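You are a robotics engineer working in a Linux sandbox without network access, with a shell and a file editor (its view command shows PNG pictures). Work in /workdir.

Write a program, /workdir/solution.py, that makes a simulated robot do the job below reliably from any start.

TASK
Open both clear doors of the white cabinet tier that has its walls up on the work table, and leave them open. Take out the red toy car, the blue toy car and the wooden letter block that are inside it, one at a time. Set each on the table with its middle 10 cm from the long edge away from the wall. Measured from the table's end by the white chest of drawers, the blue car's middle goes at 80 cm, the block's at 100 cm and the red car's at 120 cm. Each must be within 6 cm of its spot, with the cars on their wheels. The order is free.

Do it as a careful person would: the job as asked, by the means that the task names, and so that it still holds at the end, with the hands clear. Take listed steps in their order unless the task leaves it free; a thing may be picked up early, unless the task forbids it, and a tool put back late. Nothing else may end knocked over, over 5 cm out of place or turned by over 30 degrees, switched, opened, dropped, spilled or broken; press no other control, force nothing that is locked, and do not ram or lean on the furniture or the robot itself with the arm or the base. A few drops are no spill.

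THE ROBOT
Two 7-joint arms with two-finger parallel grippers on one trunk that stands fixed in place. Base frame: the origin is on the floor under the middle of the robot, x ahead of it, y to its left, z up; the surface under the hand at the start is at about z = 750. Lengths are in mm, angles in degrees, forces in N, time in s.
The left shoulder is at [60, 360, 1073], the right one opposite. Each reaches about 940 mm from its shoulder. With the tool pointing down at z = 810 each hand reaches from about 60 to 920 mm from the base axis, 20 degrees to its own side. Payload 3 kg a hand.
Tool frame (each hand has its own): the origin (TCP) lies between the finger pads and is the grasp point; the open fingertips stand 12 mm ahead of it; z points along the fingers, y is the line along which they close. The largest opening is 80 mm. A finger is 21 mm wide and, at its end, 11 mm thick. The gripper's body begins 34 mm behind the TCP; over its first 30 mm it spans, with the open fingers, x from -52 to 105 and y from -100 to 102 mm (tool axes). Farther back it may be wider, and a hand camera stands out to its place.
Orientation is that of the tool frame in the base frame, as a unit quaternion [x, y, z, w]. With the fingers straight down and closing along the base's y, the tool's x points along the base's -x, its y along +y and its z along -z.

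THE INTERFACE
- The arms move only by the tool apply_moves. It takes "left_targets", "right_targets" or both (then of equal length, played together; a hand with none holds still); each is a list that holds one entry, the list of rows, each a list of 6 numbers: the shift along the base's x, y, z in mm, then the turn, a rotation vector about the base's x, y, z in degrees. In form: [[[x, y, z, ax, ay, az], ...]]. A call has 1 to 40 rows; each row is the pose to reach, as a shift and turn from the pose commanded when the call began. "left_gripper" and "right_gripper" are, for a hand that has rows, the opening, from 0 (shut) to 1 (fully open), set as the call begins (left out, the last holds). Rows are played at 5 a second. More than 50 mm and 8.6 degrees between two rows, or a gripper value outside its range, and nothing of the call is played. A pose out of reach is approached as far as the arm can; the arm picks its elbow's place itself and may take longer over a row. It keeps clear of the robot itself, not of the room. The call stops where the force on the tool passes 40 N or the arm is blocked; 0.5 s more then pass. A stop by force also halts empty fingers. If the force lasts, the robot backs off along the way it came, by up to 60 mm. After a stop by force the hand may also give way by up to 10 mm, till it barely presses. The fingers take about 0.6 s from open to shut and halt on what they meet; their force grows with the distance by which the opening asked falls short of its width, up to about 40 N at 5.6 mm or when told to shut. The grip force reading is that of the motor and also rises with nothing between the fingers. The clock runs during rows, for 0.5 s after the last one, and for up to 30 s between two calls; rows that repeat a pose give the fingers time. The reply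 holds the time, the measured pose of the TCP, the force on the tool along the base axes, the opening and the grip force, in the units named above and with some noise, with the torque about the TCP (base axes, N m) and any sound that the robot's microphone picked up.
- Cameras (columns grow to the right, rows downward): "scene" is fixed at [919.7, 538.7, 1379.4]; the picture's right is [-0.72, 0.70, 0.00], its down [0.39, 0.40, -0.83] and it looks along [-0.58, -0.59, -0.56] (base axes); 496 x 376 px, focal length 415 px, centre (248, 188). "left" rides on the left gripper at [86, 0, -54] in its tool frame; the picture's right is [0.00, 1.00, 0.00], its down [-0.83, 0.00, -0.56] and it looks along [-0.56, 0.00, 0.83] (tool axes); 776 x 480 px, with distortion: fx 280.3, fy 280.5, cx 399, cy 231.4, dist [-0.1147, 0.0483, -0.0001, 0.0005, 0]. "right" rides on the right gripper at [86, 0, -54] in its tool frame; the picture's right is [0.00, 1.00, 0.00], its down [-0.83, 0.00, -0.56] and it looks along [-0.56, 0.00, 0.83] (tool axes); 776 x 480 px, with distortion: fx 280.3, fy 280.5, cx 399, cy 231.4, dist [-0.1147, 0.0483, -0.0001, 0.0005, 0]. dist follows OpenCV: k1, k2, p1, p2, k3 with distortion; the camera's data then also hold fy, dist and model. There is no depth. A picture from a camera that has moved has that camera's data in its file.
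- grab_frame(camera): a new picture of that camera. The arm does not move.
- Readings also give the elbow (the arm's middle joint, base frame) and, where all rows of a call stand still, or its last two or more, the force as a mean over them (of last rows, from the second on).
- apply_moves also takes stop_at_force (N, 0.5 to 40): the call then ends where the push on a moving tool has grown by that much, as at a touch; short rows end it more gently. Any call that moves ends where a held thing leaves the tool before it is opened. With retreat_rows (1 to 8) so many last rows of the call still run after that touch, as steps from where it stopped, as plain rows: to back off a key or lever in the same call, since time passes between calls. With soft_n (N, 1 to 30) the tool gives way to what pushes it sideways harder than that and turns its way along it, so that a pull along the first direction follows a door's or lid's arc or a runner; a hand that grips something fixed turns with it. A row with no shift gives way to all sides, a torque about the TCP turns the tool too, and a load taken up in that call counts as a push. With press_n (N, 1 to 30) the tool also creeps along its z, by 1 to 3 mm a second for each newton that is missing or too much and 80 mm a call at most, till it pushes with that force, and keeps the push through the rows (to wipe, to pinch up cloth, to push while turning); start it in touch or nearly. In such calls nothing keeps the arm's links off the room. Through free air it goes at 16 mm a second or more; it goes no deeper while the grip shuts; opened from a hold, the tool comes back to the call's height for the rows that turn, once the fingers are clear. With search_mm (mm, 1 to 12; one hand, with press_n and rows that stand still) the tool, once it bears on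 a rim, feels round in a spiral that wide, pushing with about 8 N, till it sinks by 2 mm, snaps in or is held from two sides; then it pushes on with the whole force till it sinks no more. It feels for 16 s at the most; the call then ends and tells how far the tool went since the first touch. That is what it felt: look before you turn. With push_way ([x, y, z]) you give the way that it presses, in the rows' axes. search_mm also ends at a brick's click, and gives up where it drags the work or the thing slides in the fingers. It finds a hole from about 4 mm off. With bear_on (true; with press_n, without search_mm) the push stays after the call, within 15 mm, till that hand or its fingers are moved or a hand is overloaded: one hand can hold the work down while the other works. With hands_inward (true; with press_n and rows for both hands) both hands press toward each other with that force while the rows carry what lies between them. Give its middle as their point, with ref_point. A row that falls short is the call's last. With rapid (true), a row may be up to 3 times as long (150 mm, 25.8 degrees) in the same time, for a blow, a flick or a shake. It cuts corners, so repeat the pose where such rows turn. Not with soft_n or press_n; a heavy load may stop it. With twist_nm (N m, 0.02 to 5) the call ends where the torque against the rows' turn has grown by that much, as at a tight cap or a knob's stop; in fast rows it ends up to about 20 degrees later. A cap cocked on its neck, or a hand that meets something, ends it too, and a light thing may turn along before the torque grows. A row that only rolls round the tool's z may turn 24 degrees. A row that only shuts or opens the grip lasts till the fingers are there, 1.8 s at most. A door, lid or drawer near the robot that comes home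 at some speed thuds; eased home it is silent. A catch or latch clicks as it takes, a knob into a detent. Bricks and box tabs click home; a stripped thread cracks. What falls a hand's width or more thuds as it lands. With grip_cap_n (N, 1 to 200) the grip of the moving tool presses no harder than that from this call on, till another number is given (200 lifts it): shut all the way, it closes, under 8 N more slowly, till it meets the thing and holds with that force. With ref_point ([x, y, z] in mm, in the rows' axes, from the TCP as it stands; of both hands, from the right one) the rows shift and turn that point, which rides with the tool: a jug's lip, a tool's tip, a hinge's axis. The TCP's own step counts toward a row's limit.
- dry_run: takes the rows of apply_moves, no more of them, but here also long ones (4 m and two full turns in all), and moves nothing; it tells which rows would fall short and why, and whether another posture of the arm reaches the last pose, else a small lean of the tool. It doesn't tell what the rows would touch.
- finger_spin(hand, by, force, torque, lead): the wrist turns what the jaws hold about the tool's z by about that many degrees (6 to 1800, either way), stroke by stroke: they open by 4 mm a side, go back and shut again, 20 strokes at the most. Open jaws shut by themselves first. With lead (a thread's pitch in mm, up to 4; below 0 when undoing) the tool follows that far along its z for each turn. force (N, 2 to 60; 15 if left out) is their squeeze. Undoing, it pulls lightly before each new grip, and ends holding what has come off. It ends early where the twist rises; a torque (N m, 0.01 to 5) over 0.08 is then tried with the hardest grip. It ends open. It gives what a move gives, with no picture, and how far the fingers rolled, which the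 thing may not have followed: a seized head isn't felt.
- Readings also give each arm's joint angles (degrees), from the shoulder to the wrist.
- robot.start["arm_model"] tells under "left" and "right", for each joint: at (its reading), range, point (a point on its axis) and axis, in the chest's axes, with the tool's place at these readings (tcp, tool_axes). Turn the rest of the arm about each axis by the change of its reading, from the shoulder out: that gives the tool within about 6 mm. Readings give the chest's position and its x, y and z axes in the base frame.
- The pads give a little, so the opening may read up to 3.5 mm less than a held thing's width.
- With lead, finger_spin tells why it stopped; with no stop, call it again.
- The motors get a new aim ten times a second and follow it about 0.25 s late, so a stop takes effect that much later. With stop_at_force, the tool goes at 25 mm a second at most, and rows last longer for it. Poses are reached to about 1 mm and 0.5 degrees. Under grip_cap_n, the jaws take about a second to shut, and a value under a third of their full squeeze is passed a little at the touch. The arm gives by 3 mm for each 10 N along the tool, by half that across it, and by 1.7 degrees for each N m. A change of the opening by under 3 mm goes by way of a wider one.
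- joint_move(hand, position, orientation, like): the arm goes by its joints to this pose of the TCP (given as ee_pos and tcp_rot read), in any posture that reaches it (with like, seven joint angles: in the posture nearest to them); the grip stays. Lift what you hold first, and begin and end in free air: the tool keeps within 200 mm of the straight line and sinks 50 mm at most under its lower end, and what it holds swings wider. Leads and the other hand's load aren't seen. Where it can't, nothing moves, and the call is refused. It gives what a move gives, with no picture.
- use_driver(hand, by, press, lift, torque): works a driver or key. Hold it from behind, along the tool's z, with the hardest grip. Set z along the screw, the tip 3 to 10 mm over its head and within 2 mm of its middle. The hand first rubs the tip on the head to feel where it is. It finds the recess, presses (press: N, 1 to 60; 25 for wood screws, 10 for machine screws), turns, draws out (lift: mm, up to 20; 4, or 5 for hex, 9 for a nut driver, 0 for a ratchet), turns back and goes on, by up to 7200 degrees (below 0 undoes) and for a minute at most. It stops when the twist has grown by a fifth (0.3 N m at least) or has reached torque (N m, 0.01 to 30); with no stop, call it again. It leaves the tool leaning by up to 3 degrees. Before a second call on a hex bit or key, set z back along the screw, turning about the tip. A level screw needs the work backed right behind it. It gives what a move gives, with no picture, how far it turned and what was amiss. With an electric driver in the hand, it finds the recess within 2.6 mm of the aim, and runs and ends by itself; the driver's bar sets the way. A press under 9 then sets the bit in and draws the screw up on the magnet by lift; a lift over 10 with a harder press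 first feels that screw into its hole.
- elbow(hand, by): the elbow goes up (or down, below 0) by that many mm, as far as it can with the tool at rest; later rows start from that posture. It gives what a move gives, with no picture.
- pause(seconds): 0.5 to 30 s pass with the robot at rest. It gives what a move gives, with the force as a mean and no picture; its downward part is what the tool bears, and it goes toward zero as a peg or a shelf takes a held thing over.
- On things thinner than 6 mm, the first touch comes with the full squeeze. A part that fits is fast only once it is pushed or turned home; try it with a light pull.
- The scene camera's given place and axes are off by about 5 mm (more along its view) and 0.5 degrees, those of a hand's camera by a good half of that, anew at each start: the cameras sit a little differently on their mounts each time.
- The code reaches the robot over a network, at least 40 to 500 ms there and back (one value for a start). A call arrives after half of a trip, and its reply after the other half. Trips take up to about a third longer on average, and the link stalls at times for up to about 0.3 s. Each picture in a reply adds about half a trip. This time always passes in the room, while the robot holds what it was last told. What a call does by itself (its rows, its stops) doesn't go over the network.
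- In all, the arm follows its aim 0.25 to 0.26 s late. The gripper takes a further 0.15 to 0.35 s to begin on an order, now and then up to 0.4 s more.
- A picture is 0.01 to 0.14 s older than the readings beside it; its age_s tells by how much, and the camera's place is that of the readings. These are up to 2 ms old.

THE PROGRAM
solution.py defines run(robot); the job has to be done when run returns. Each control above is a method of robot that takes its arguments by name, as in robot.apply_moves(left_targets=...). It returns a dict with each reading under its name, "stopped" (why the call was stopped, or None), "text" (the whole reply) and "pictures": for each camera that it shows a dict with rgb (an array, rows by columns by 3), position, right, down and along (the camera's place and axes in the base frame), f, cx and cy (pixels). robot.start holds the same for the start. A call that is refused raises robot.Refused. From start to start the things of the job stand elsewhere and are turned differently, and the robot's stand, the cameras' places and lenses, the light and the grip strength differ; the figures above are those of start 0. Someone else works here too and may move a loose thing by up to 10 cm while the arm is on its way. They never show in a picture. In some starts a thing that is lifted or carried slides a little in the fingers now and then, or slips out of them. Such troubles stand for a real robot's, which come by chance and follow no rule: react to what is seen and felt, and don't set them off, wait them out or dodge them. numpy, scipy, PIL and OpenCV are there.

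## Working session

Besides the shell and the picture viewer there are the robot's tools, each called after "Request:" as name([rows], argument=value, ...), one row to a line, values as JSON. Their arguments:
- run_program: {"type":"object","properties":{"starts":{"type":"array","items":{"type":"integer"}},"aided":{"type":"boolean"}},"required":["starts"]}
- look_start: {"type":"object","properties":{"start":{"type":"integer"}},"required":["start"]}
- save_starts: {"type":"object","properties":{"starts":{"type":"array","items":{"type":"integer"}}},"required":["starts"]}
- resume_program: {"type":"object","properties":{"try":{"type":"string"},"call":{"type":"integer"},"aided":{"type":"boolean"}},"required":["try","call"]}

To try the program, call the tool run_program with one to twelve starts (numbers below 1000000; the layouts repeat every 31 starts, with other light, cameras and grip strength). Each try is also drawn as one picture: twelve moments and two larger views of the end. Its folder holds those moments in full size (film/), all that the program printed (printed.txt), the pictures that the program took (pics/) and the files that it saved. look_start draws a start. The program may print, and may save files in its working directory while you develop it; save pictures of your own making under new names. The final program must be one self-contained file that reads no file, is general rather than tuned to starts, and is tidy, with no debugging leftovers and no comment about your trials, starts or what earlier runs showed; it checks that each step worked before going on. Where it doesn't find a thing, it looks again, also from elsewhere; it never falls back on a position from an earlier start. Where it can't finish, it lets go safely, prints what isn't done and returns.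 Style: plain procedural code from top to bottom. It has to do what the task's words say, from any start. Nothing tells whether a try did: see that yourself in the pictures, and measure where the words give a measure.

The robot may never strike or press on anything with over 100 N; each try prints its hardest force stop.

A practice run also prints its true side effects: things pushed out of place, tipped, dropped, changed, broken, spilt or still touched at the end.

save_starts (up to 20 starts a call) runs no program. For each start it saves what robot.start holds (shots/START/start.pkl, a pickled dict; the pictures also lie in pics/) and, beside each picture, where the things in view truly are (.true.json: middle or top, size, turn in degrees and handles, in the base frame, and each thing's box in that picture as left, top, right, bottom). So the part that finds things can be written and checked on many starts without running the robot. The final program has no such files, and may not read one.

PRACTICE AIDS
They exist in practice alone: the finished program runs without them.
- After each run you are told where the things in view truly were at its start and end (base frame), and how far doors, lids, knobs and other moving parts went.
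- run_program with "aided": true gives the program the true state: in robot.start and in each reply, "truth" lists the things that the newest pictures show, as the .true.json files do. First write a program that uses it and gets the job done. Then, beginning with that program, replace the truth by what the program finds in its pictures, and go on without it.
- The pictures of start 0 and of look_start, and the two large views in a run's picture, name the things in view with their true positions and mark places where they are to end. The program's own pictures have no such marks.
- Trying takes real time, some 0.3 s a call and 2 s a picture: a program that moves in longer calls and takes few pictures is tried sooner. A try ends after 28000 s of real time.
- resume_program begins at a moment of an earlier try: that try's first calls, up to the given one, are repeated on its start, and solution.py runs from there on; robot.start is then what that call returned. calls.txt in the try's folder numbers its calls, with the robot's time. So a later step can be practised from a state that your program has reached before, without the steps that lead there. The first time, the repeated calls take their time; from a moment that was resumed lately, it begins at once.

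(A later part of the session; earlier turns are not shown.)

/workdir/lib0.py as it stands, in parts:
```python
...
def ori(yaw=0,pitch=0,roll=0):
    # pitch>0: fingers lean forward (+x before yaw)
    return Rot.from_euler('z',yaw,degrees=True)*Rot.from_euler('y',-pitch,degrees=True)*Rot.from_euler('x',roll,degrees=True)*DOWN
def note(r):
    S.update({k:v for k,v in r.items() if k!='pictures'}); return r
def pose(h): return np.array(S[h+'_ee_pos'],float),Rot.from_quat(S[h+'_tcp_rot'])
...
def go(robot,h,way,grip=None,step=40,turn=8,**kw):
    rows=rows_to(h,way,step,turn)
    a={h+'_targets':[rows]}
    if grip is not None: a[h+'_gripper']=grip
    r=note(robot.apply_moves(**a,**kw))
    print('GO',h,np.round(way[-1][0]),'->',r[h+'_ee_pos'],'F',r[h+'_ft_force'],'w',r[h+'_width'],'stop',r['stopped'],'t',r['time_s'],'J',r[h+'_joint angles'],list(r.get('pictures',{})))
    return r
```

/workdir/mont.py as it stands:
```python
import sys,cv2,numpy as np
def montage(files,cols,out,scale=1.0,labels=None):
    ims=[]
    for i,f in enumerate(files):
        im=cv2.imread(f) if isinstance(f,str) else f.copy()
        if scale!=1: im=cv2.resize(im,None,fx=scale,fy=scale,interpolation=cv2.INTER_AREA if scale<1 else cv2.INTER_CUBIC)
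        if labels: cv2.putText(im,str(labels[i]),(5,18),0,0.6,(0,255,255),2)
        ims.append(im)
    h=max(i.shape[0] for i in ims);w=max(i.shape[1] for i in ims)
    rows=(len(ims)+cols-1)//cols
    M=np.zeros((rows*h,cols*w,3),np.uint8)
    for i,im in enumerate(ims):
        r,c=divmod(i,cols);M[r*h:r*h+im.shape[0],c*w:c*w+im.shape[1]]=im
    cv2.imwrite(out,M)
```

View /workdir/view/a.png

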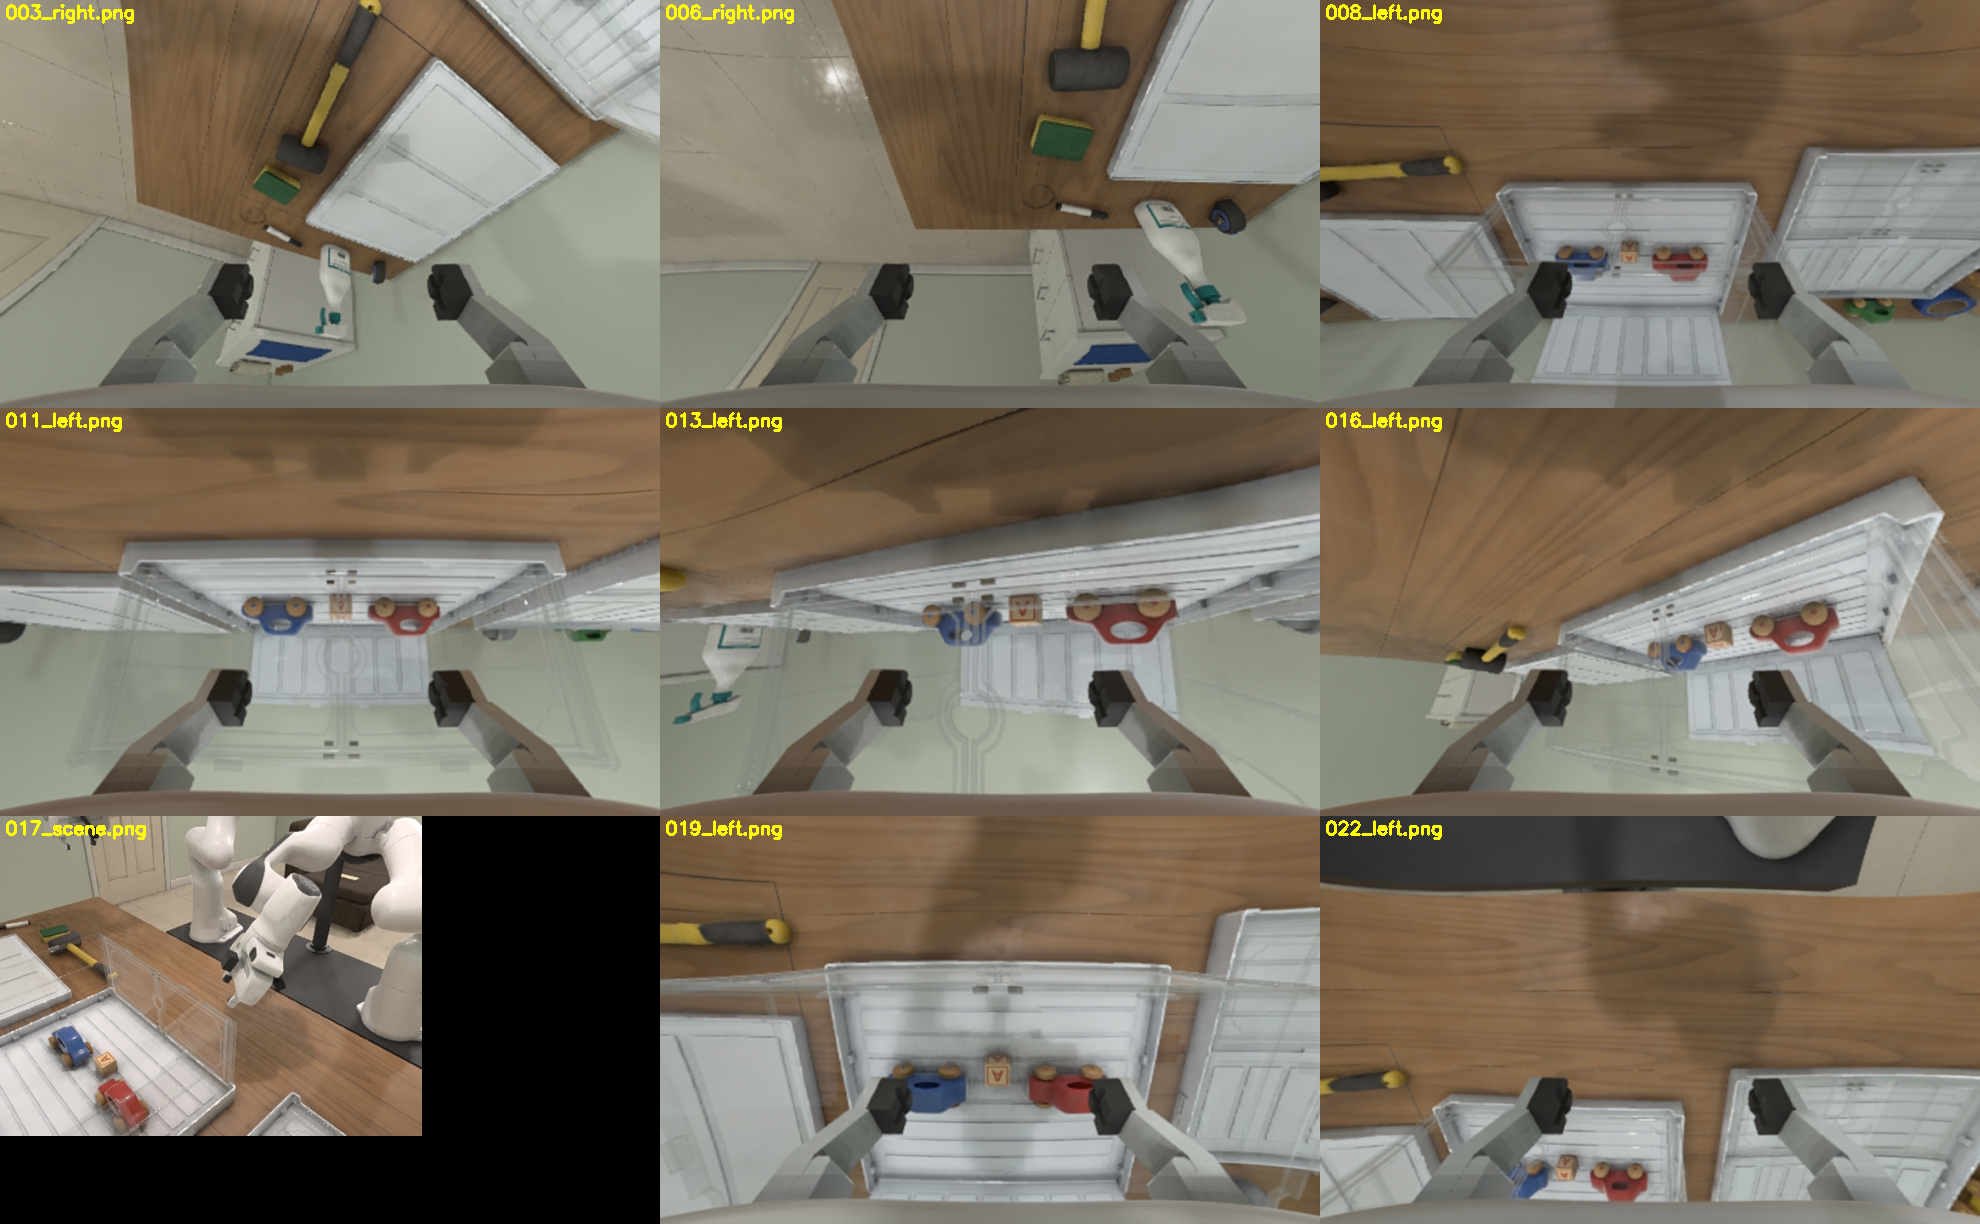

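```bash
cd /workdir; cat > cam.py <<'E'
import numpy as np, cv2, json
def load(f):
    c=json.load(open(f.replace('.png','.json')))
    for k in('position','right','down','along'): c[k]=np.array(c[k],float)
    c['rgb']=cv2.imread(f)[:,:,::-1].copy()
    return c
def project(c,P):
    d=np.asarray(P,float)-c['position']
    z=d@c['along']; x=d@c['right']/z; y=d@c['down']/z
    if 'dist' in c:
        k1,k2,p1,p2,k3=c['dist']; r2=x*x+y*y; g=1+k1*r2+k2*r2**2+k3*r2**3
        x,y=x*g+2*p1*x*y+p2*(r2+2*x*x), y*g+p1*(r2+2*y*y)+2*p2*x*y
    return np.stack([c['cx']+c['f']*x,c['cy']+c.get('fy',c['f'])*y],-1)
def ortho(c,o,u,v,nu,nv):
    g=np.asarray(o,float)+np.arange(nu)[None,:,None]*np.asarray(u,float)+np.arange(nv)[:,None,None]*np.asarray(v,float)
    px=project(c,g).astype(np.float32)
    return cv2.remap(c['rgb'],px[...,0],px[...,1],cv2.INTER_CUBIC)
E
python3 - <<'E'
from cam import *
from mont import *
ims=[]
for n in ['011','013']:
    c=load(f'runs/004_start0/pics/{n}_left.png')
    im=ortho(c,(557,260,1000),(0,-1/3,0),(0,0,-1/3),1560,780)[:,:,::-1].copy()
    im=np.clip((im.astype(float)-150)*2.2+150,0,255).astype(np.uint8)
    for z in range(750,1000,20):
        cv2.putText(im,str(z),(0,int((1000-z)*3)+4),0,0.5,(0,0,255),1); cv2.line(im,(35,int((1000-z)*3)),(50,int((1000-z)*3)),(0,0,255))
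    for y in range(-240,260,20):
        cv2.putText(im,str(y),(int((260-y)*3)-10,12),0,0.4,(0,0,255),1); cv2.line(im,(int((260-y)*3),15),(int((260-y)*3),30),(0,0,255))
    ims.append(im)
montage(ims,1,'view/a.png')
E
```

```text
(no output)
```

View /workdir/view/a.png

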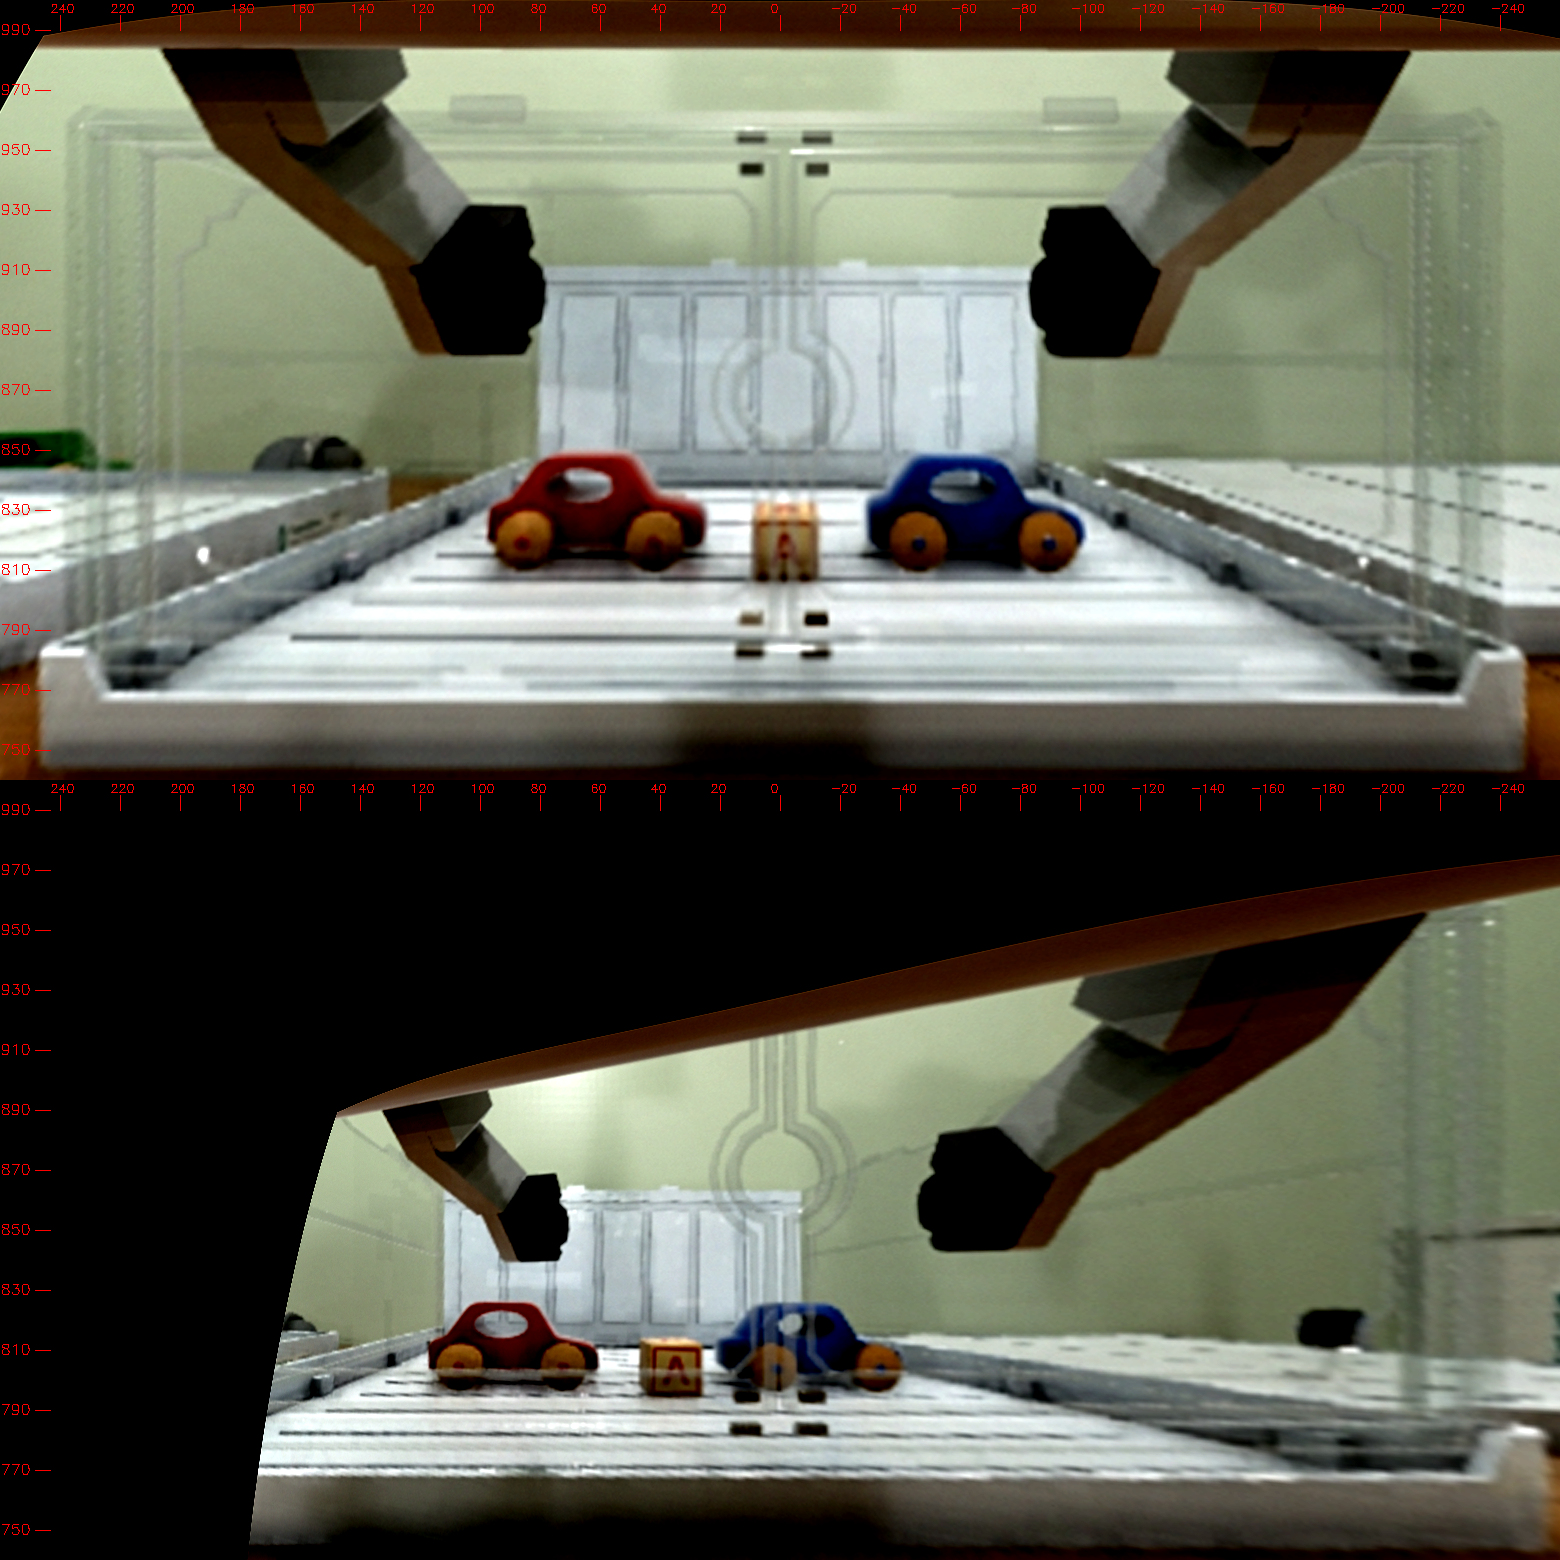

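```bash
cd /workdir; cat > body.py <<'E'
def T(r,name):
    return [t for t in r['truth'] if t['name']==name]
def run(robot):
    note(robot.start)
    d=T(robot.start,'base tier door frame')[0]['centre']; X,Y=d[0],d[1]
    ph=np.radians(45)
    R=Rot.from_euler('y',45,degrees=True)*ori(-90)
    off=40*np.array([np.cos(ph),0,-np.sin(ph)])+12*np.array([-np.sin(ph),0,-np.cos(ph)])
    tip=lambda x,y,z: np.array([X+x,Y+y,z])-off
    go(robot,'right',[((450,-400,1100),ori())])
    go(robot,'left',[((539,249,1080),None),(tip(15,35,1020),R)])
    go(robot,'left',[(tip(15,35,1020),R)]*2)
    robot.grab_frame(camera='scene')
    r=go(robot,'left',[(tip(15,35,926),R)],stop_at_force=4); print(r['text'])
    robot.grab_frame(camera='scene');robot.grab_frame(camera='left')
    for x in range(8,-30,-2):
        r=go(robot,'left',[(tip(x,35,926),R)]*3)
        f=robot.grab_frame(camera='scene')
        print(x,np.round(pose('left')[0]+off-[X,Y,0],1),[ (t['name'][10:],t['now'],t['centre']) for t in f['truth'] if t['name'] in('base tier left door','base tier door frame')],[l for l in r['text'].split('\n') if 'sound' in l or 'mean' in l])
        if np.linalg.norm(r['left_ft_force'])>12: break
    robot.grab_frame(camera='left')
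    go(robot,'left',[(tip(15,35,926),R),(tip(15,35,1020),R)])
    f=robot.grab_frame(camera='scene'); print(T(f,'base tier left door'))
E
cat lib0.py body.py > solution.py
```

```text
(no output)
```

Request:
run_program(starts=[0], aided=true)

```text
start 0: the program ran to its end; ended at 49 s after 48 calls; force stops 0; side effects: none; picture: runs/005_start0/film.png
truly, at the start (base frame, mm): base tier left door middle [559.0, 109.0, 871.0], turned to 0.0 degrees (shut 0.0, open 150.0); base tier right door middle [559.0, -109.0, 871.0], turned to 0.0 degrees (shut 0.0, open 150.0); toy car middle [740.0, 110.0, 794.0], turned -90.0 degrees; work table front strip top [305.0, 0.0, 750.0], turned -90.0 degrees; toy car middle [740.0, -110.0, 794.0], turned -90.0 degrees; letter block middle [710.0, 0.0, 781.0], turned -90.0 degrees; base tier right snap bead middle [760.0, -233.0, 967.0], slid to 0.0 (shut 0.0, open 4.0); base tier right side panel middle [760.0, -235.0, 872.0], turned to 90.0 degrees (shut 0.0, open 90.0); base tier left snap bead middle [760.0, 233.0, 967.0], slid to 0.0 (shut 0.0, open 4.0); base tier front snap bead middle [561.0, 0.0, 967.0], slid to 0.0 (shut 0.0, open 4.0); base tier left side panel middle [760.0, 235.0, 872.0], turned to 90.0 degrees (shut 0.0, open 90.0); base tier door frame middle [559.0, 0.0, 846.0], turned to 90.0 degrees (shut 0.0, open 90.0); next tier right door middle [587.0, 461.0, 768.0], turned to -0.0 degrees (shut 0.0, open 150.0); next tier right side panel middle [685.0, 428.0, 779.0], turned to -0.0 degrees (shut 0.0, open 90.0); rubber mallet middle [515.0, -470.0, 779.0], turned -86.0 degrees; next tier door frame middle [562.0, 570.0, 768.0], turned to -0.0 degrees (shut 0.0, open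 90.0)
truly, at the end (base frame, mm): base tier left door middle [539.0, 111.0, 871.0], turned to 9.0 degrees (shut 0.0, open 150.0); base tier right door middle [556.0, -109.0, 871.0], turned to 0.0 degrees (shut 0.0, open 150.0); toy car middle [737.0, 110.0, 794.0], turned -90.0 degrees; work table front strip top [305.0, 0.0, 750.0], turned -90.0 degrees; toy car middle [737.0, -110.0, 794.0], turned -90.0 degrees; letter block middle [707.0, 0.0, 781.0], turned -90.0 degrees; base tier front snap bead middle [558.0, 0.0, 967.0], slid to 0.0 (shut 0.0, open 4.0); base tier door frame middle [556.0, 0.0, 846.0], turned to 90.0 degrees (shut 0.0, open 90.0); base tier left snap bead middle [757.0, 234.0, 967.0], slid to 0.0 (shut 0.0, open 4.0); base tier left side panel middle [757.0, 235.0, 872.0], turned to 90.0 degrees (shut 0.0, open 90.0); base tier middle [757.0, 0.0, 769.0], turned -90.0 degrees; rubber mallet middle [515.0, -470.0, 779.0], turned -86.0 degrees; base tier right side panel middle [757.0, -235.0, 872.0], turned to 90.0 degrees (shut 0.0, open 90.0); base tier back panel middle [958.0, 1.0, 866.0], turned to 90.0 degrees (shut 0.0, open 90.0)
truly, parts that move: base tier left door turns from 0 (shut) to 150 (open) degrees: 0 at the start, 0 to 9 on the way, 9 at the end; base tier right door turns from 0 (shut) to 150 (open) degrees: 0 at the start, 0 to 0 on the way, 0 at the end; base tier right snap bead slides from 0 (shut) to 4 (open) mm: 0 at the start, 0 to 0 on the way, 0 at the end; base tier right side panel turns from 0 (shut) to 90 (open) degrees: 90 at the start, 90 to 90 on the way, 90 at the end; base tier left snap bead slides from 0 (shut) to 4 (open) mm: 0 at the start, 0 to 0 on the way, 0 at the end; base tier front snap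 bead slides from 0 (shut) to 4 (open) mm: 0 at the start, 0 to 0 on the way, 0 at the end; base tier left side panel turns from 0 (shut) to 90 (open) degrees: 90 at the start, 90 to 90 on the way, 90 at the end; base tier door frame turns from 0 (shut) to 90 (open) degrees: 90 at the start, 90 to 90 on the way, 90 at the end
]), ('door frame', 90.0, [559.0, 0.0, 846.0])] ['left_mean force: [-0.05, 0.15, 0.22]', 'right_mean force: [-0.05, 0.39, 0.12]']
GO left [521.  35. 963.] -> [522.5, 34.6, 962.2] F [-0.6, -0.3, 0.2] w 80.0 stop None t 37.1 J [14.5, 36.3, 17.0, 84.9, 12.2, 99.6, -60.3] []
-18 [-16.7  34.6 925.4] [('left door', 6.5, [547.0, 110.0, 871.0]), ('door frame', 90.0, [559.0, 0.0, 846.0])] ['left_mean force: [-0.28, -0.13, 0.15]', 'right_mean force: [-0.14, -0.04, 0.1]']
GO left [519.  35. 963.] -> [518.1, 35.2, 963.0] F [0.6, -0.5, -0.3] w 80.0 stop None t 38.9 J [14.3, 35.2, 17.2, 86.6, 12.5, 98.6, -60.6] []
-20 [-21.1  35.2 926.2] [('left door', 7.8, [545.0, 110.0, 871.0]), ('door frame', 90.0, [559.0, 0.0, 846.0])] ['left_mean force: [-0.08, 0.07, -0.37]', 'right_mean force: [-0.2, 0.16, -0.15]']
GO left [517.  35. 963.] -> [517.6, 34.5, 963.0] F [-0.1, -0.7, -0.4] w 80.0 stop None t 40.7 J [14.4, 35.1, 17.2, 86.7, 12.5, 98.6, -60.6] []
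-22 [-21.6  34.5 926.2] [('left door', 8.0, [544.0, 110.0, 871.0]), ('door frame', 90.0, [559.0, 0.0, 846.0])] ['left_mean force: [0.46, 0.1, 0.33]', 'right_mean force: [0.3, -0.21, -0.08]']
GO left [515.  35. 963.] -> [516.0, 34.9, 963.8] F [3.7, -1.1, 2.0] w 80.0 stop None t 42.5 J [14.4, 34.9, 17.2, 87.1, 12.5, 98.6, -60.4] []
-24 [-23.2  34.9 927. ] [('left door', 8.7, [543.0, 110.0, 871.0]), ('door frame', 90.0, [559.0, 0.0, 846.0])] ['left_mean force: [3.59, -1.45, 1.52]', 'right_mean force: [-0.03, -0.15, 0.06]']
GO left [513.  35. 963.] -> [513.8, 35.8, 964.2] F [4.6, -0.6, 3.3] w 80.0 stop None t 44.3 J [14.3, 34.4, 17.3, 87.8, 12.6, 98.3, -60.5] []
-26 [-25.4  35.8 927.4] [('left door', 8.9, [541.0, 111.0, 871.0]), ('door frame', 90.0, [558.0, 0.0, 846.0])] ['left_mean force: [4.6, -1.17, 3.47]', 'right_mean force: [0.42, -0.03, 0.11]']
GO left [511.  35. 963.] -> [511.4, 35.3, 964.3] F [5.5, 1.1, 5.5] w 80.0 stop None t 46.0 J [14.3, 33.7, 17.3, 88.7, 12.6, 97.6, -60.4] []
-28 [-27.8  35.3 927.5] [('left door', 9.0, [539.0, 111.0, 871.0]), ('door frame', 90.0, [556.0, 0.0, 846.0])] ['left_mean force: [5.36, 0.38, 6.32]', 'right_mean force: [-0.02, -0.27, -0.05]']
GO left [ 554.   35. 1057.] -> [552.4, 34.3, 1053.2] F [1.5, 0.1, -0.5] w 80.0 stop None t 48.6 J [14.2, 38.5, 17.9, 67.9, 12.3, 114.0, -56.6] []
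[{'name': 'base tier left door', 'centre': [539.0, 111.0, 871.0], 'handles': [[523.0, 19.0, 871.0]], 'moves': 'turns', 'axis': [0.0, 0.0, -1.0], 'pivot': [556.0, 213.0, 790.0], 'now': 9.0, 'shut_open': [0.0, 150.0]}]
```

```bash
cd /workdir; grep -E '^-?[0-9]+ \[|stop [^N]|sound' runs/005_start0/printed.txt | cut -c1-175 | sed 's/door frame/fr/;s/left_mean force//'; grep GO runs/005_start0/printed.txt | head -6; python3 -c "
from mont import *
import glob
F=sorted(glob.glob('runs/005_start0/pics/*.png'))
F=[f for f in F if '000_' not in f]
F=[F[0],F[1],F[-3],F[-1]]
montage(F,2,'view/a.png',1.7,[f.split('/')[-1] for f in F])
"
```

```text
8 [  8.9  35.  924.8] [('left door', 0.0, [559.0, 109.0, 871.0]), ('fr', 90.0, [559.0, 0.0, 846.0])] [': [-0.09, 0.05, -0.05]', 'right_mean force: [0.16
6 [  6.5  35.1 925.8] [('left door', 0.0, [559.0, 109.0, 871.0]), ('fr', 90.0, [559.0, 0.0, 846.0])] [': [0.07, 0.33, -0.36]', 'right_mean force: [0.3, 
4 [  4.2  35.2 925.4] [('left door', 0.0, [559.0, 109.0, 871.0]), ('fr', 90.0, [559.0, 0.0, 846.0])] [': [0.09, -0.09, 0.05]', 'right_mean force: [0.11,
2 [  2.3  34.4 925.7] [('left door', 0.0, [559.0, 109.0, 871.0]), ('fr', 90.0, [559.0, 0.0, 846.0])] [': [-0.08, -0.17, -0.18]', 'right_mean force: [-0.
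0 [8.000e-01 3.600e+01 9.265e+02] [('left door', 0.3, [558.0, 109.0, 871.0]), ('fr', 90.0, [559.0, 0.0, 846.0])] [': [0.61, 0.21, -0.02]', 'right_mean f
-2 [ -1.7  34.3 925.4] [('left door', 1.3, [556.0, 109.0, 871.0]), ('fr', 90.0, [559.0, 0.0, 846.0])] [': [0.82, -0.06, -0.02]', 'right_mean force: [-0.
-4 [ -4.1  35.2 925.1] [('left door', 2.1, [555.0, 109.0, 871.0]), ('fr', 90.0, [559.0, 0.0, 846.0])] [': [0.49, -0.71, 0.12]', 'right_mean force: [0.1,
-6 [ -6.   35.4 926.6] [('left door', 2.7, [554.0, 109.0, 871.0]), ('fr', 90.0, [559.0, 0.0, 846.0])] [': [0.35, 0.02, -0.22]', 'right_mean force: [-0.1
-8 [ -7.9  34.8 926.8] [('left door', 3.4, [553.0, 109.0, 871.0]), ('fr', 90.0, [559.0, 0.0, 846.0])] [': [0.0, 0.18, -0.09]', 'right_mean force: [0.1, 
-10 [ -9.3  34.7 925.9] [('left door', 3.9, [552.0, 109.0, 871.0]), ('fr', 90.0, [559.0, 0.0, 846.0])] [': [0.52, 0.05, -0.59]', 'right_mean force: [-0.
-12 [-12.5  34.9 925.4] [('left door', 5.1, [550.0, 109.0, 871.0]), ('fr', 90.0, [559.0, 0.0, 846.0])] [': [-0.32, -0.16, -0.03]', 'right_mean force: [-
-14 [-14.6  35.6 926.4] [('left door', 5.7, [548.0, 110.0, 871.0]), ('fr', 90.0, [559.0, 0.0, 846.0])] [': [0.12, -0.43, 0.31]', 'right_mean force: [0.0
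-16 [-15.5  34.8 926.4] [('left door', 5.9, [548.0, 110.0, 871.0]), ('fr', 90.0, [559.0, 0.0, 846.0])] [': [-0.05, 0.15, 0.22]', 'right_mean force: [-0.
-18 [-16.7  34.6 925.4] [('left door', 6.5, [547.0, 110.0, 871.0]), ('fr', 90.0, [559.0, 0.0, 846.0])] [': [-0.28, -0.13, 0.15]', 'right_mean force: [-0
-20 [-21.1  35.2 926.2] [('left door', 7.8, [545.0, 110.0, 871.0]), ('fr', 90.0, [559.0, 0.0, 846.0])] [': [-0.08, 0.07, -0.37]', 'right_mean force: [-0
-22 [-21.6  34.5 926.2] [('left door', 8.0, [544.0, 110.0, 871.0]), ('fr', 90.0, [559.0, 0.0, 846.0])] [': [0.46, 0.1, 0.33]', 'right_mean force: [0.3, 
-24 [-23.2  34.9 927. ] [('left door', 8.7, [543.0, 110.0, 871.0]), ('fr', 90.0, [559.0, 0.0, 846.0])] [': [3.59, -1.45, 1.52]', 'right_mean force: [-0.
-26 [-25.4  35.8 927.4] [('left door', 8.9, [541.0, 111.0, 871.0]), ('fr', 90.0, [558.0, 0.0, 846.0])] [': [4.6, -1.17, 3.47]', 'right_mean force: [0.42
-28 [-27.8  35.3 927.5] [('left door', 9.0, [539.0, 111.0, 871.0]), ('fr', 90.0, [556.0, 0.0, 846.0])] [': [5.36, 0.38, 6.32]', 'right_mean force: [-0.0
GO right [ 450 -400 1100] -> [448.5, -399.2, 1098.1] F [-0.5, 0.0, 0.0] w 79.8 stop None t 1.9 J [-0.8, -29.2, -4.5, 143.6, -2.3, 65.4, -3.8] []
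GO left [ 554.   35. 1057.] -> [554.8, 35.8, 1058.2] F [-0.3, 0.7, 0.3] w 80.0 stop None t 5.7 J [14.8, 38.7, 16.9, 66.7, 12.7, 114.9, -56.8] []
GO left [ 554.   35. 1057.] -> [553.7, 35.3, 1057.0] F [-0.2, -0.3, 0.1] w 80.0 stop None t 6.8 J [14.8, 38.3, 16.9, 67.4, 12.7, 114.5, -56.8] []
GO left [554.  35. 963.] -> [551.6, 33.8, 964.0] F [-0.2, -0.4, 0.6] w 80.0 stop None t 11.8 J [14.9, 41.3, 16.4, 76.0, 11.1, 103.2, -60.2] []
GO left [547.  35. 963.] -> [548.1, 35.0, 961.6] F [0.7, 0.4, 0.2] w 80.0 stop None t 14.0 J [14.7, 40.6, 16.4, 77.6, 11.2, 102.2, -60.5] []
GO left [545.  35. 963.] -> [545.7, 35.1, 962.6] F [0.4, -0.2, -0.9] w 80.0 stop None t 15.8 J [14.8, 40.5, 16.4, 77.7, 11.3, 102.7, -60.2] []
```

View /workdir/view/a.png

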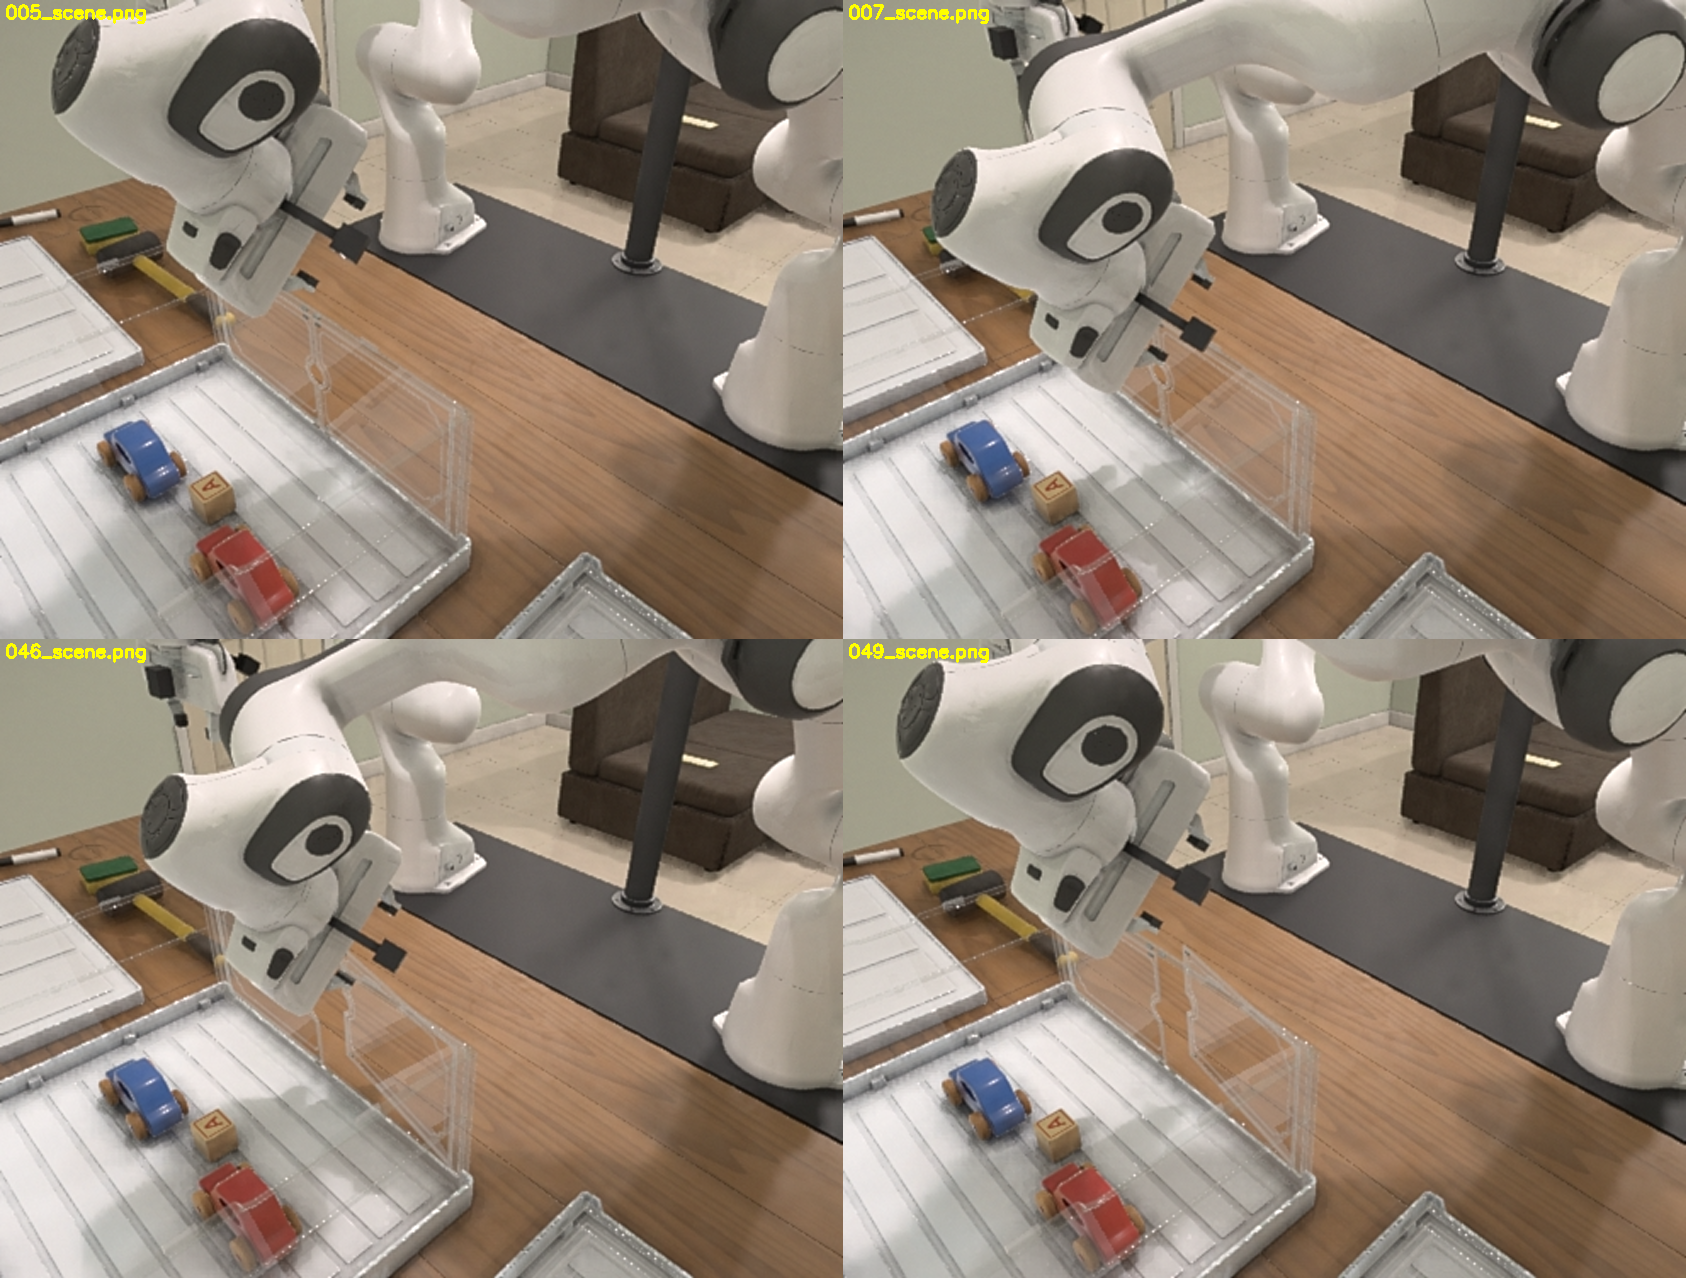

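```bash
cd /workdir; cat > kin.py <<'E'
import numpy as np,pickle
from scipy.spatial.transform import Rotation as Rot
from lib0 import ori
st=pickle.load(open('shots/0/start.pkl','rb'))
M=st['arm_model']; CH=np.array([0,0,1073.])
def fk(h,q):
    m=M[h]; R=np.eye(3); t=CH.copy(); P=[];A=[]
    Rs=Rot.from_rotvec(np.array(m['axis'])*np.radians(np.array(q)-m['at'])[:,None]).as_matrix()
    for p,a,Rj in zip(np.array(m['point']),np.array(m['axis']),Rs):
        P.append(R@p+t);A.append(R@a)
        t=t+R@(p-Rj@p);R=R@Rj
    return R@m['tcp']+t,R@np.array(m['tool_axes']).T,np.array(P),np.array(A)
def ik(h,q,p,R,it=8,W=None):
    q=np.array(q,float)
    for _ in range(it):
        p0,R0,P,A=fk(h,q)
        e=np.r_[(p-p0)/1000,Rot.from_matrix(R@R0.T).as_rotvec()]
        J=np.vstack([np.cross(A,(p0-P)/1000).T,A.T])
        q+=np.degrees(J.T@np.linalg.solve(J@J.T+1e-5*np.eye(6),e))
    return q
def follow(h,q,p,R,n=20):
    p0,R0,_,_=fk(h,q); d=Rot.from_matrix(R.as_matrix()@R0.T).as_rotvec()
    for i in range(1,n+1):
        q=ik(h,q,p0+(np.array(p)-p0)*i/n,Rot.from_rotvec(d*i/n).as_matrix()@R0,3)
    return q
if __name__=='__main__':
    np.set_printoptions(precision=1,suppress=True)
    q=M['left']['at']
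    q1=follow('left',q,(450,300,1100),ori());print(q1,[5.5,-28.8,3.2,143.6,1.8,65.1,7.6])
    q1=follow('left',q1,(400,60,1080),ori());print(q1,[15.5,-18.6,23.7,134.6,8.1,62.8,34.5])
    q1=follow('left',q1,(430,0,900),ori(0,40));print(q1,[-54.5, -37.1, 107.1, 148.6, -6.2, -1.8, 69.5])
    R=Rot.from_euler('y',45,degrees=True)*ori(-90)
    q1=follow('left',q,(539,249,1080),ori());q1=follow('left',q1,(554,35,1057),R);print(q1,[14.8,38.3,16.9,67.4,12.7,114.5,-56.8])
    print(fk('left',[14.8,38.3,16.9,67.4,12.7,114.5,-56.8])[0])
    q=M['right']['at']
    q1=follow('right',q,(500,-400,1150),ori(-60,10));print(q1,[-4.3, -24.7, 2.0, 133.6, -8.4, 65.9, 60.8])
    q1=follow('right',q1,(400,-600,1100),ori(-90,10));print(q1,[-21.1, -27.8, -10.1, 143.7, -15.1, 59.4, 67.0])
E
python3 kin.py
```

```text
[  5.4 -28.4   3.  142.7   1.6  65.6   7.4] [5.5, -28.8, 3.2, 143.6, 1.8, 65.1, 7.6]
[ 15.9 -18.2  23.9 135.2   8.2  61.8  34.8] [15.5, -18.6, 23.7, 134.6, 8.1, 62.8, 34.5]
[ -0.1  11.9  47.3 140.1 -91.3  35.3 125.3] [-54.5, -37.1, 107.1, 148.6, -6.2, -1.8, 69.5]
[ 15.   38.4  16.5  67.2  12.9 114.5 -57. ] [14.8, 38.3, 16.9, 67.4, 12.7, 114.5, -56.8]
[ 553.3   35.2 1057.6]
[ -4.2 -24.4   1.9 133.6  -8.4  65.6  60.7] [-4.3, -24.7, 2.0, 133.6, -8.4, 65.9, 60.8]
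[-20.5 -27.8 -10.6 143.2 -15.7  60.1  67.3] [-21.1, -27.8, -10.1, 143.7, -15.1, 59.4, 67.0]
```

```bash
cd /workdir; cat > lib0.py <<'E'
import numpy as np, json, pickle
from scipy.spatial.transform import Rotation as Rot, Slerp
DOWN=Rot.from_quat([0,1,0,0])
S={}
LOG=[]
def ori(yaw=0,pitch=0,roll=0):
    # pitch>0: fingers lean forward (+x before yaw)
    return Rot.from_euler('z',yaw,degrees=True)*Rot.from_euler('y',-pitch,degrees=True)*Rot.from_euler('x',roll,degrees=True)*DOWN
def note(r):
    S.update({k:v for k,v in r.items() if k!='pictures'}); return r
def pose(h): return np.array(S[h+'_ee_pos'],float),Rot.from_quat(S[h+'_tcp_rot'])
def rows_to(h,way,step=40,turn=8):
    p0,R0=pose(h); p,R=p0,R0; rows=[]
    for q,Q in way:
        q=np.array(q,float) if q is not None else p; Q=Q if Q is not None else R
        d=(Q*R.inv()).as_rotvec()
        n=max(1,int(np.ceil(max(np.linalg.norm(q-p)/step,np.degrees(np.linalg.norm(d))/turn))))
        for i in range(1,n+1):
            Ri=Rot.from_rotvec(d*i/n)*R
            rows.append([*(p+(q-p)*i/n-p0),*(Ri*R0.inv()).as_rotvec(degrees=True)])
        p,R=q,Q
    return [[float(x) for x in r] for r in rows],p
def go(robot,h,way,grip=None,step=40,turn=8,hold=0,**kw):
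    rows,p=rows_to(h,way,step,turn); rows+=rows[-1:]*hold
    a={h+'_targets':[rows]}
    if grip is not None: a[h+'_gripper']=grip
    r=note(robot.apply_moves(**a,**kw))
    std=('left_','right_','chest','time_s','left joints','right joints')
    print('GO',h,np.round(p),'->',r[h+'_ee_pos'],'F',r[h+'_ft_force'],'w',r[h+'_width'],r[h+'_grip_force'],'stop',r['stopped'],'t',r['time_s'],'J',np.round(r[h+'_joint angles']).astype(int).tolist(),[l for l in r['text'].split('\n') if not l.startswith(std)])
    return r
TR={}
def snap(robot,cam,tag):
    r=robot.grab_frame(camera=cam)
    p=dict(r['pictures'][cam]); p['truth']=r.get('truth'); p['tag']=tag; p['cam']=cam
    p['state']={k:v for k,v in S.items() if k.startswith(('left_','right_'))}
    LOG.append(p); pickle.dump(LOG,open('log.pkl','wb'))
    return r
E
cat > body.py <<'E'
def T(r,name):
    return [t for t in r['truth'] if t['name']==name]
def run(robot):
    note(robot.start)
    for h in('left','right'):
        p=pose(h)[0]; go(robot,h,[((p[0],p[1],1100),None)])
    go(robot,'right',[((380,-600,1100),ori(-85,10))],hold=1); snap(robot,'right','table')
    go(robot,'right',[((400,-420,1100),ori())])
    go(robot,'left',[((430,40,1080),ori())],hold=1); r=snap(robot,'left','tier')
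    d=T(r,'base tier door frame')[0]['centre']; X,Y=d[0],d[1]
    tb=(T(r,'work table front strip')+T(robot.start,'work table front strip'))[0]['top']
    go(robot,'left',[((X-40,Y,1030),ori())],hold=1); r=snap(robot,'left','tier2')
    ph=np.radians(45)
    off=40*np.array([np.cos(ph),0,-np.sin(ph)])+12*np.array([-np.sin(ph),0,-np.cos(ph)])
    for h,s in(('left',1),('right',-1)):
        R=Rot.from_euler('y',45,degrees=True)*ori(-90*s)
        tip=lambda x,z: np.array([X+x,Y+s*140,z])-off
        go(robot,h,[(tip(15,1030),R)],grip=1)
        go(robot,h,[(tip(15,927),R)],step=20,hold=1)
        go(robot,h,[(tip(-26,927),R)],step=3,stop_at_force=3.5)
        go(robot,h,[(tip(15,927),R),(tip(15,1010),R)])
        at=lambda a,z: np.array([X-150*np.sin(np.radians(a)),Y+s*(213-150*np.cos(np.radians(a))),z])
        go(robot,h,[(at(19,1030),ori(-30*s)),(at(19,1000),ori(71*s))],grip=0.55,hold=1)
        snap(robot,h,'ajar')
        go(robot,h,[(at(19,945),None)],stop_at_force=3)
        go(robot,h,[(None,None)],grip=0,hold=4,grip_cap_n=8)
        go(robot,h,[(None,None)],grip=0.2,hold=2)
        go(robot,h,[(at(a,945),ori((90-a)*s)) for a in np.linspace(19,135,25)[1:]],hold=1)
        go(robot,h,[(None,None)],grip=0,hold=4)
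        go(robot,h,[(None,None)],grip=0.6,hold=3,grip_cap_n=200)
        go(robot,h,[(at(135,1050),None),((400,s*420,1100),ori())],grip=1)
        snap(robot,h,'open')
    goals={'red':(tb[0]-25,tb[1]+200),'blue':(tb[0]-25,tb[1]-200),'block':(tb[0]-25,tb[1])}
    for name,h,s in(('red','left',1),('blue','right',-1),('block','right',-1)):
        def find(r,near):
            c=T(r,'letter block' if name=='block' else 'toy car')
            t=min(c,key=lambda t:np.linalg.norm(np.array(t['centre'][:2])-near))
            print('   SEE',name,t['centre'],t['yaw'],t['tilt']); return t
        go(robot,h,[((X+110,Y+s*60*(name!='block'),1060),ori())],hold=1,grip=1)
        t=find(snap(robot,h,'over_'+name),(X+170,Y+s*110*(name!='block')))
        def grasp(t):
            if name=='block':
                yaw=(t['yaw']+45)%90-45
                return np.array([*t['centre'][:2],783.]),ori(yaw,-15)
            yaw=(t['yaw']+90*s+90)%180-90-90*s
            return np.array([*t['centre'][:2],796.]),ori(yaw)
        p,R=grasp(t)
        go(robot,h,[((min(p[0],X+150),p[1],1020),R),(p+[0,0,100],R)],hold=1)
        t=find(snap(robot,h,'pre_'+name),p[:2]); p,R=grasp(t)
        go(robot,h,[(p+[0,0,60],R)],hold=1)
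        go(robot,h,[(p,R)],stop_at_force=5,hold=1)
        t=find(snap(robot,h,'at_'+name),p[:2])
        go(robot,h,[(None,None)],grip=0,hold=4)
        g=goals[name]
        go(robot,h,[(p+[0,0,60],R),((min(p[0],X+150),p[1],1030),R)])
        find(snap(robot,h,'held_'+name),p[:2])
        go(robot,h,[((*g,1030),R)])
        go(robot,h,[((*g,p[2]+15),R)])
        go(robot,h,[((*g,p[2]-30),R)],step=3,stop_at_force=4)
        go(robot,h,[(None,None)],grip=1,hold=4)
        go(robot,h,[((*g,950),R)],hold=1)
        find(snap(robot,h,'put_'+name),g)
        go(robot,h,[((*g,1050),R),((400,s*420,1100),ori())])
    go(robot,'left',[((280,50,1100),ori(0,-15))],hold=1); snap(robot,'left','end')
E
cat lib0.py body.py > solution.py
```

```text
(no output)
```

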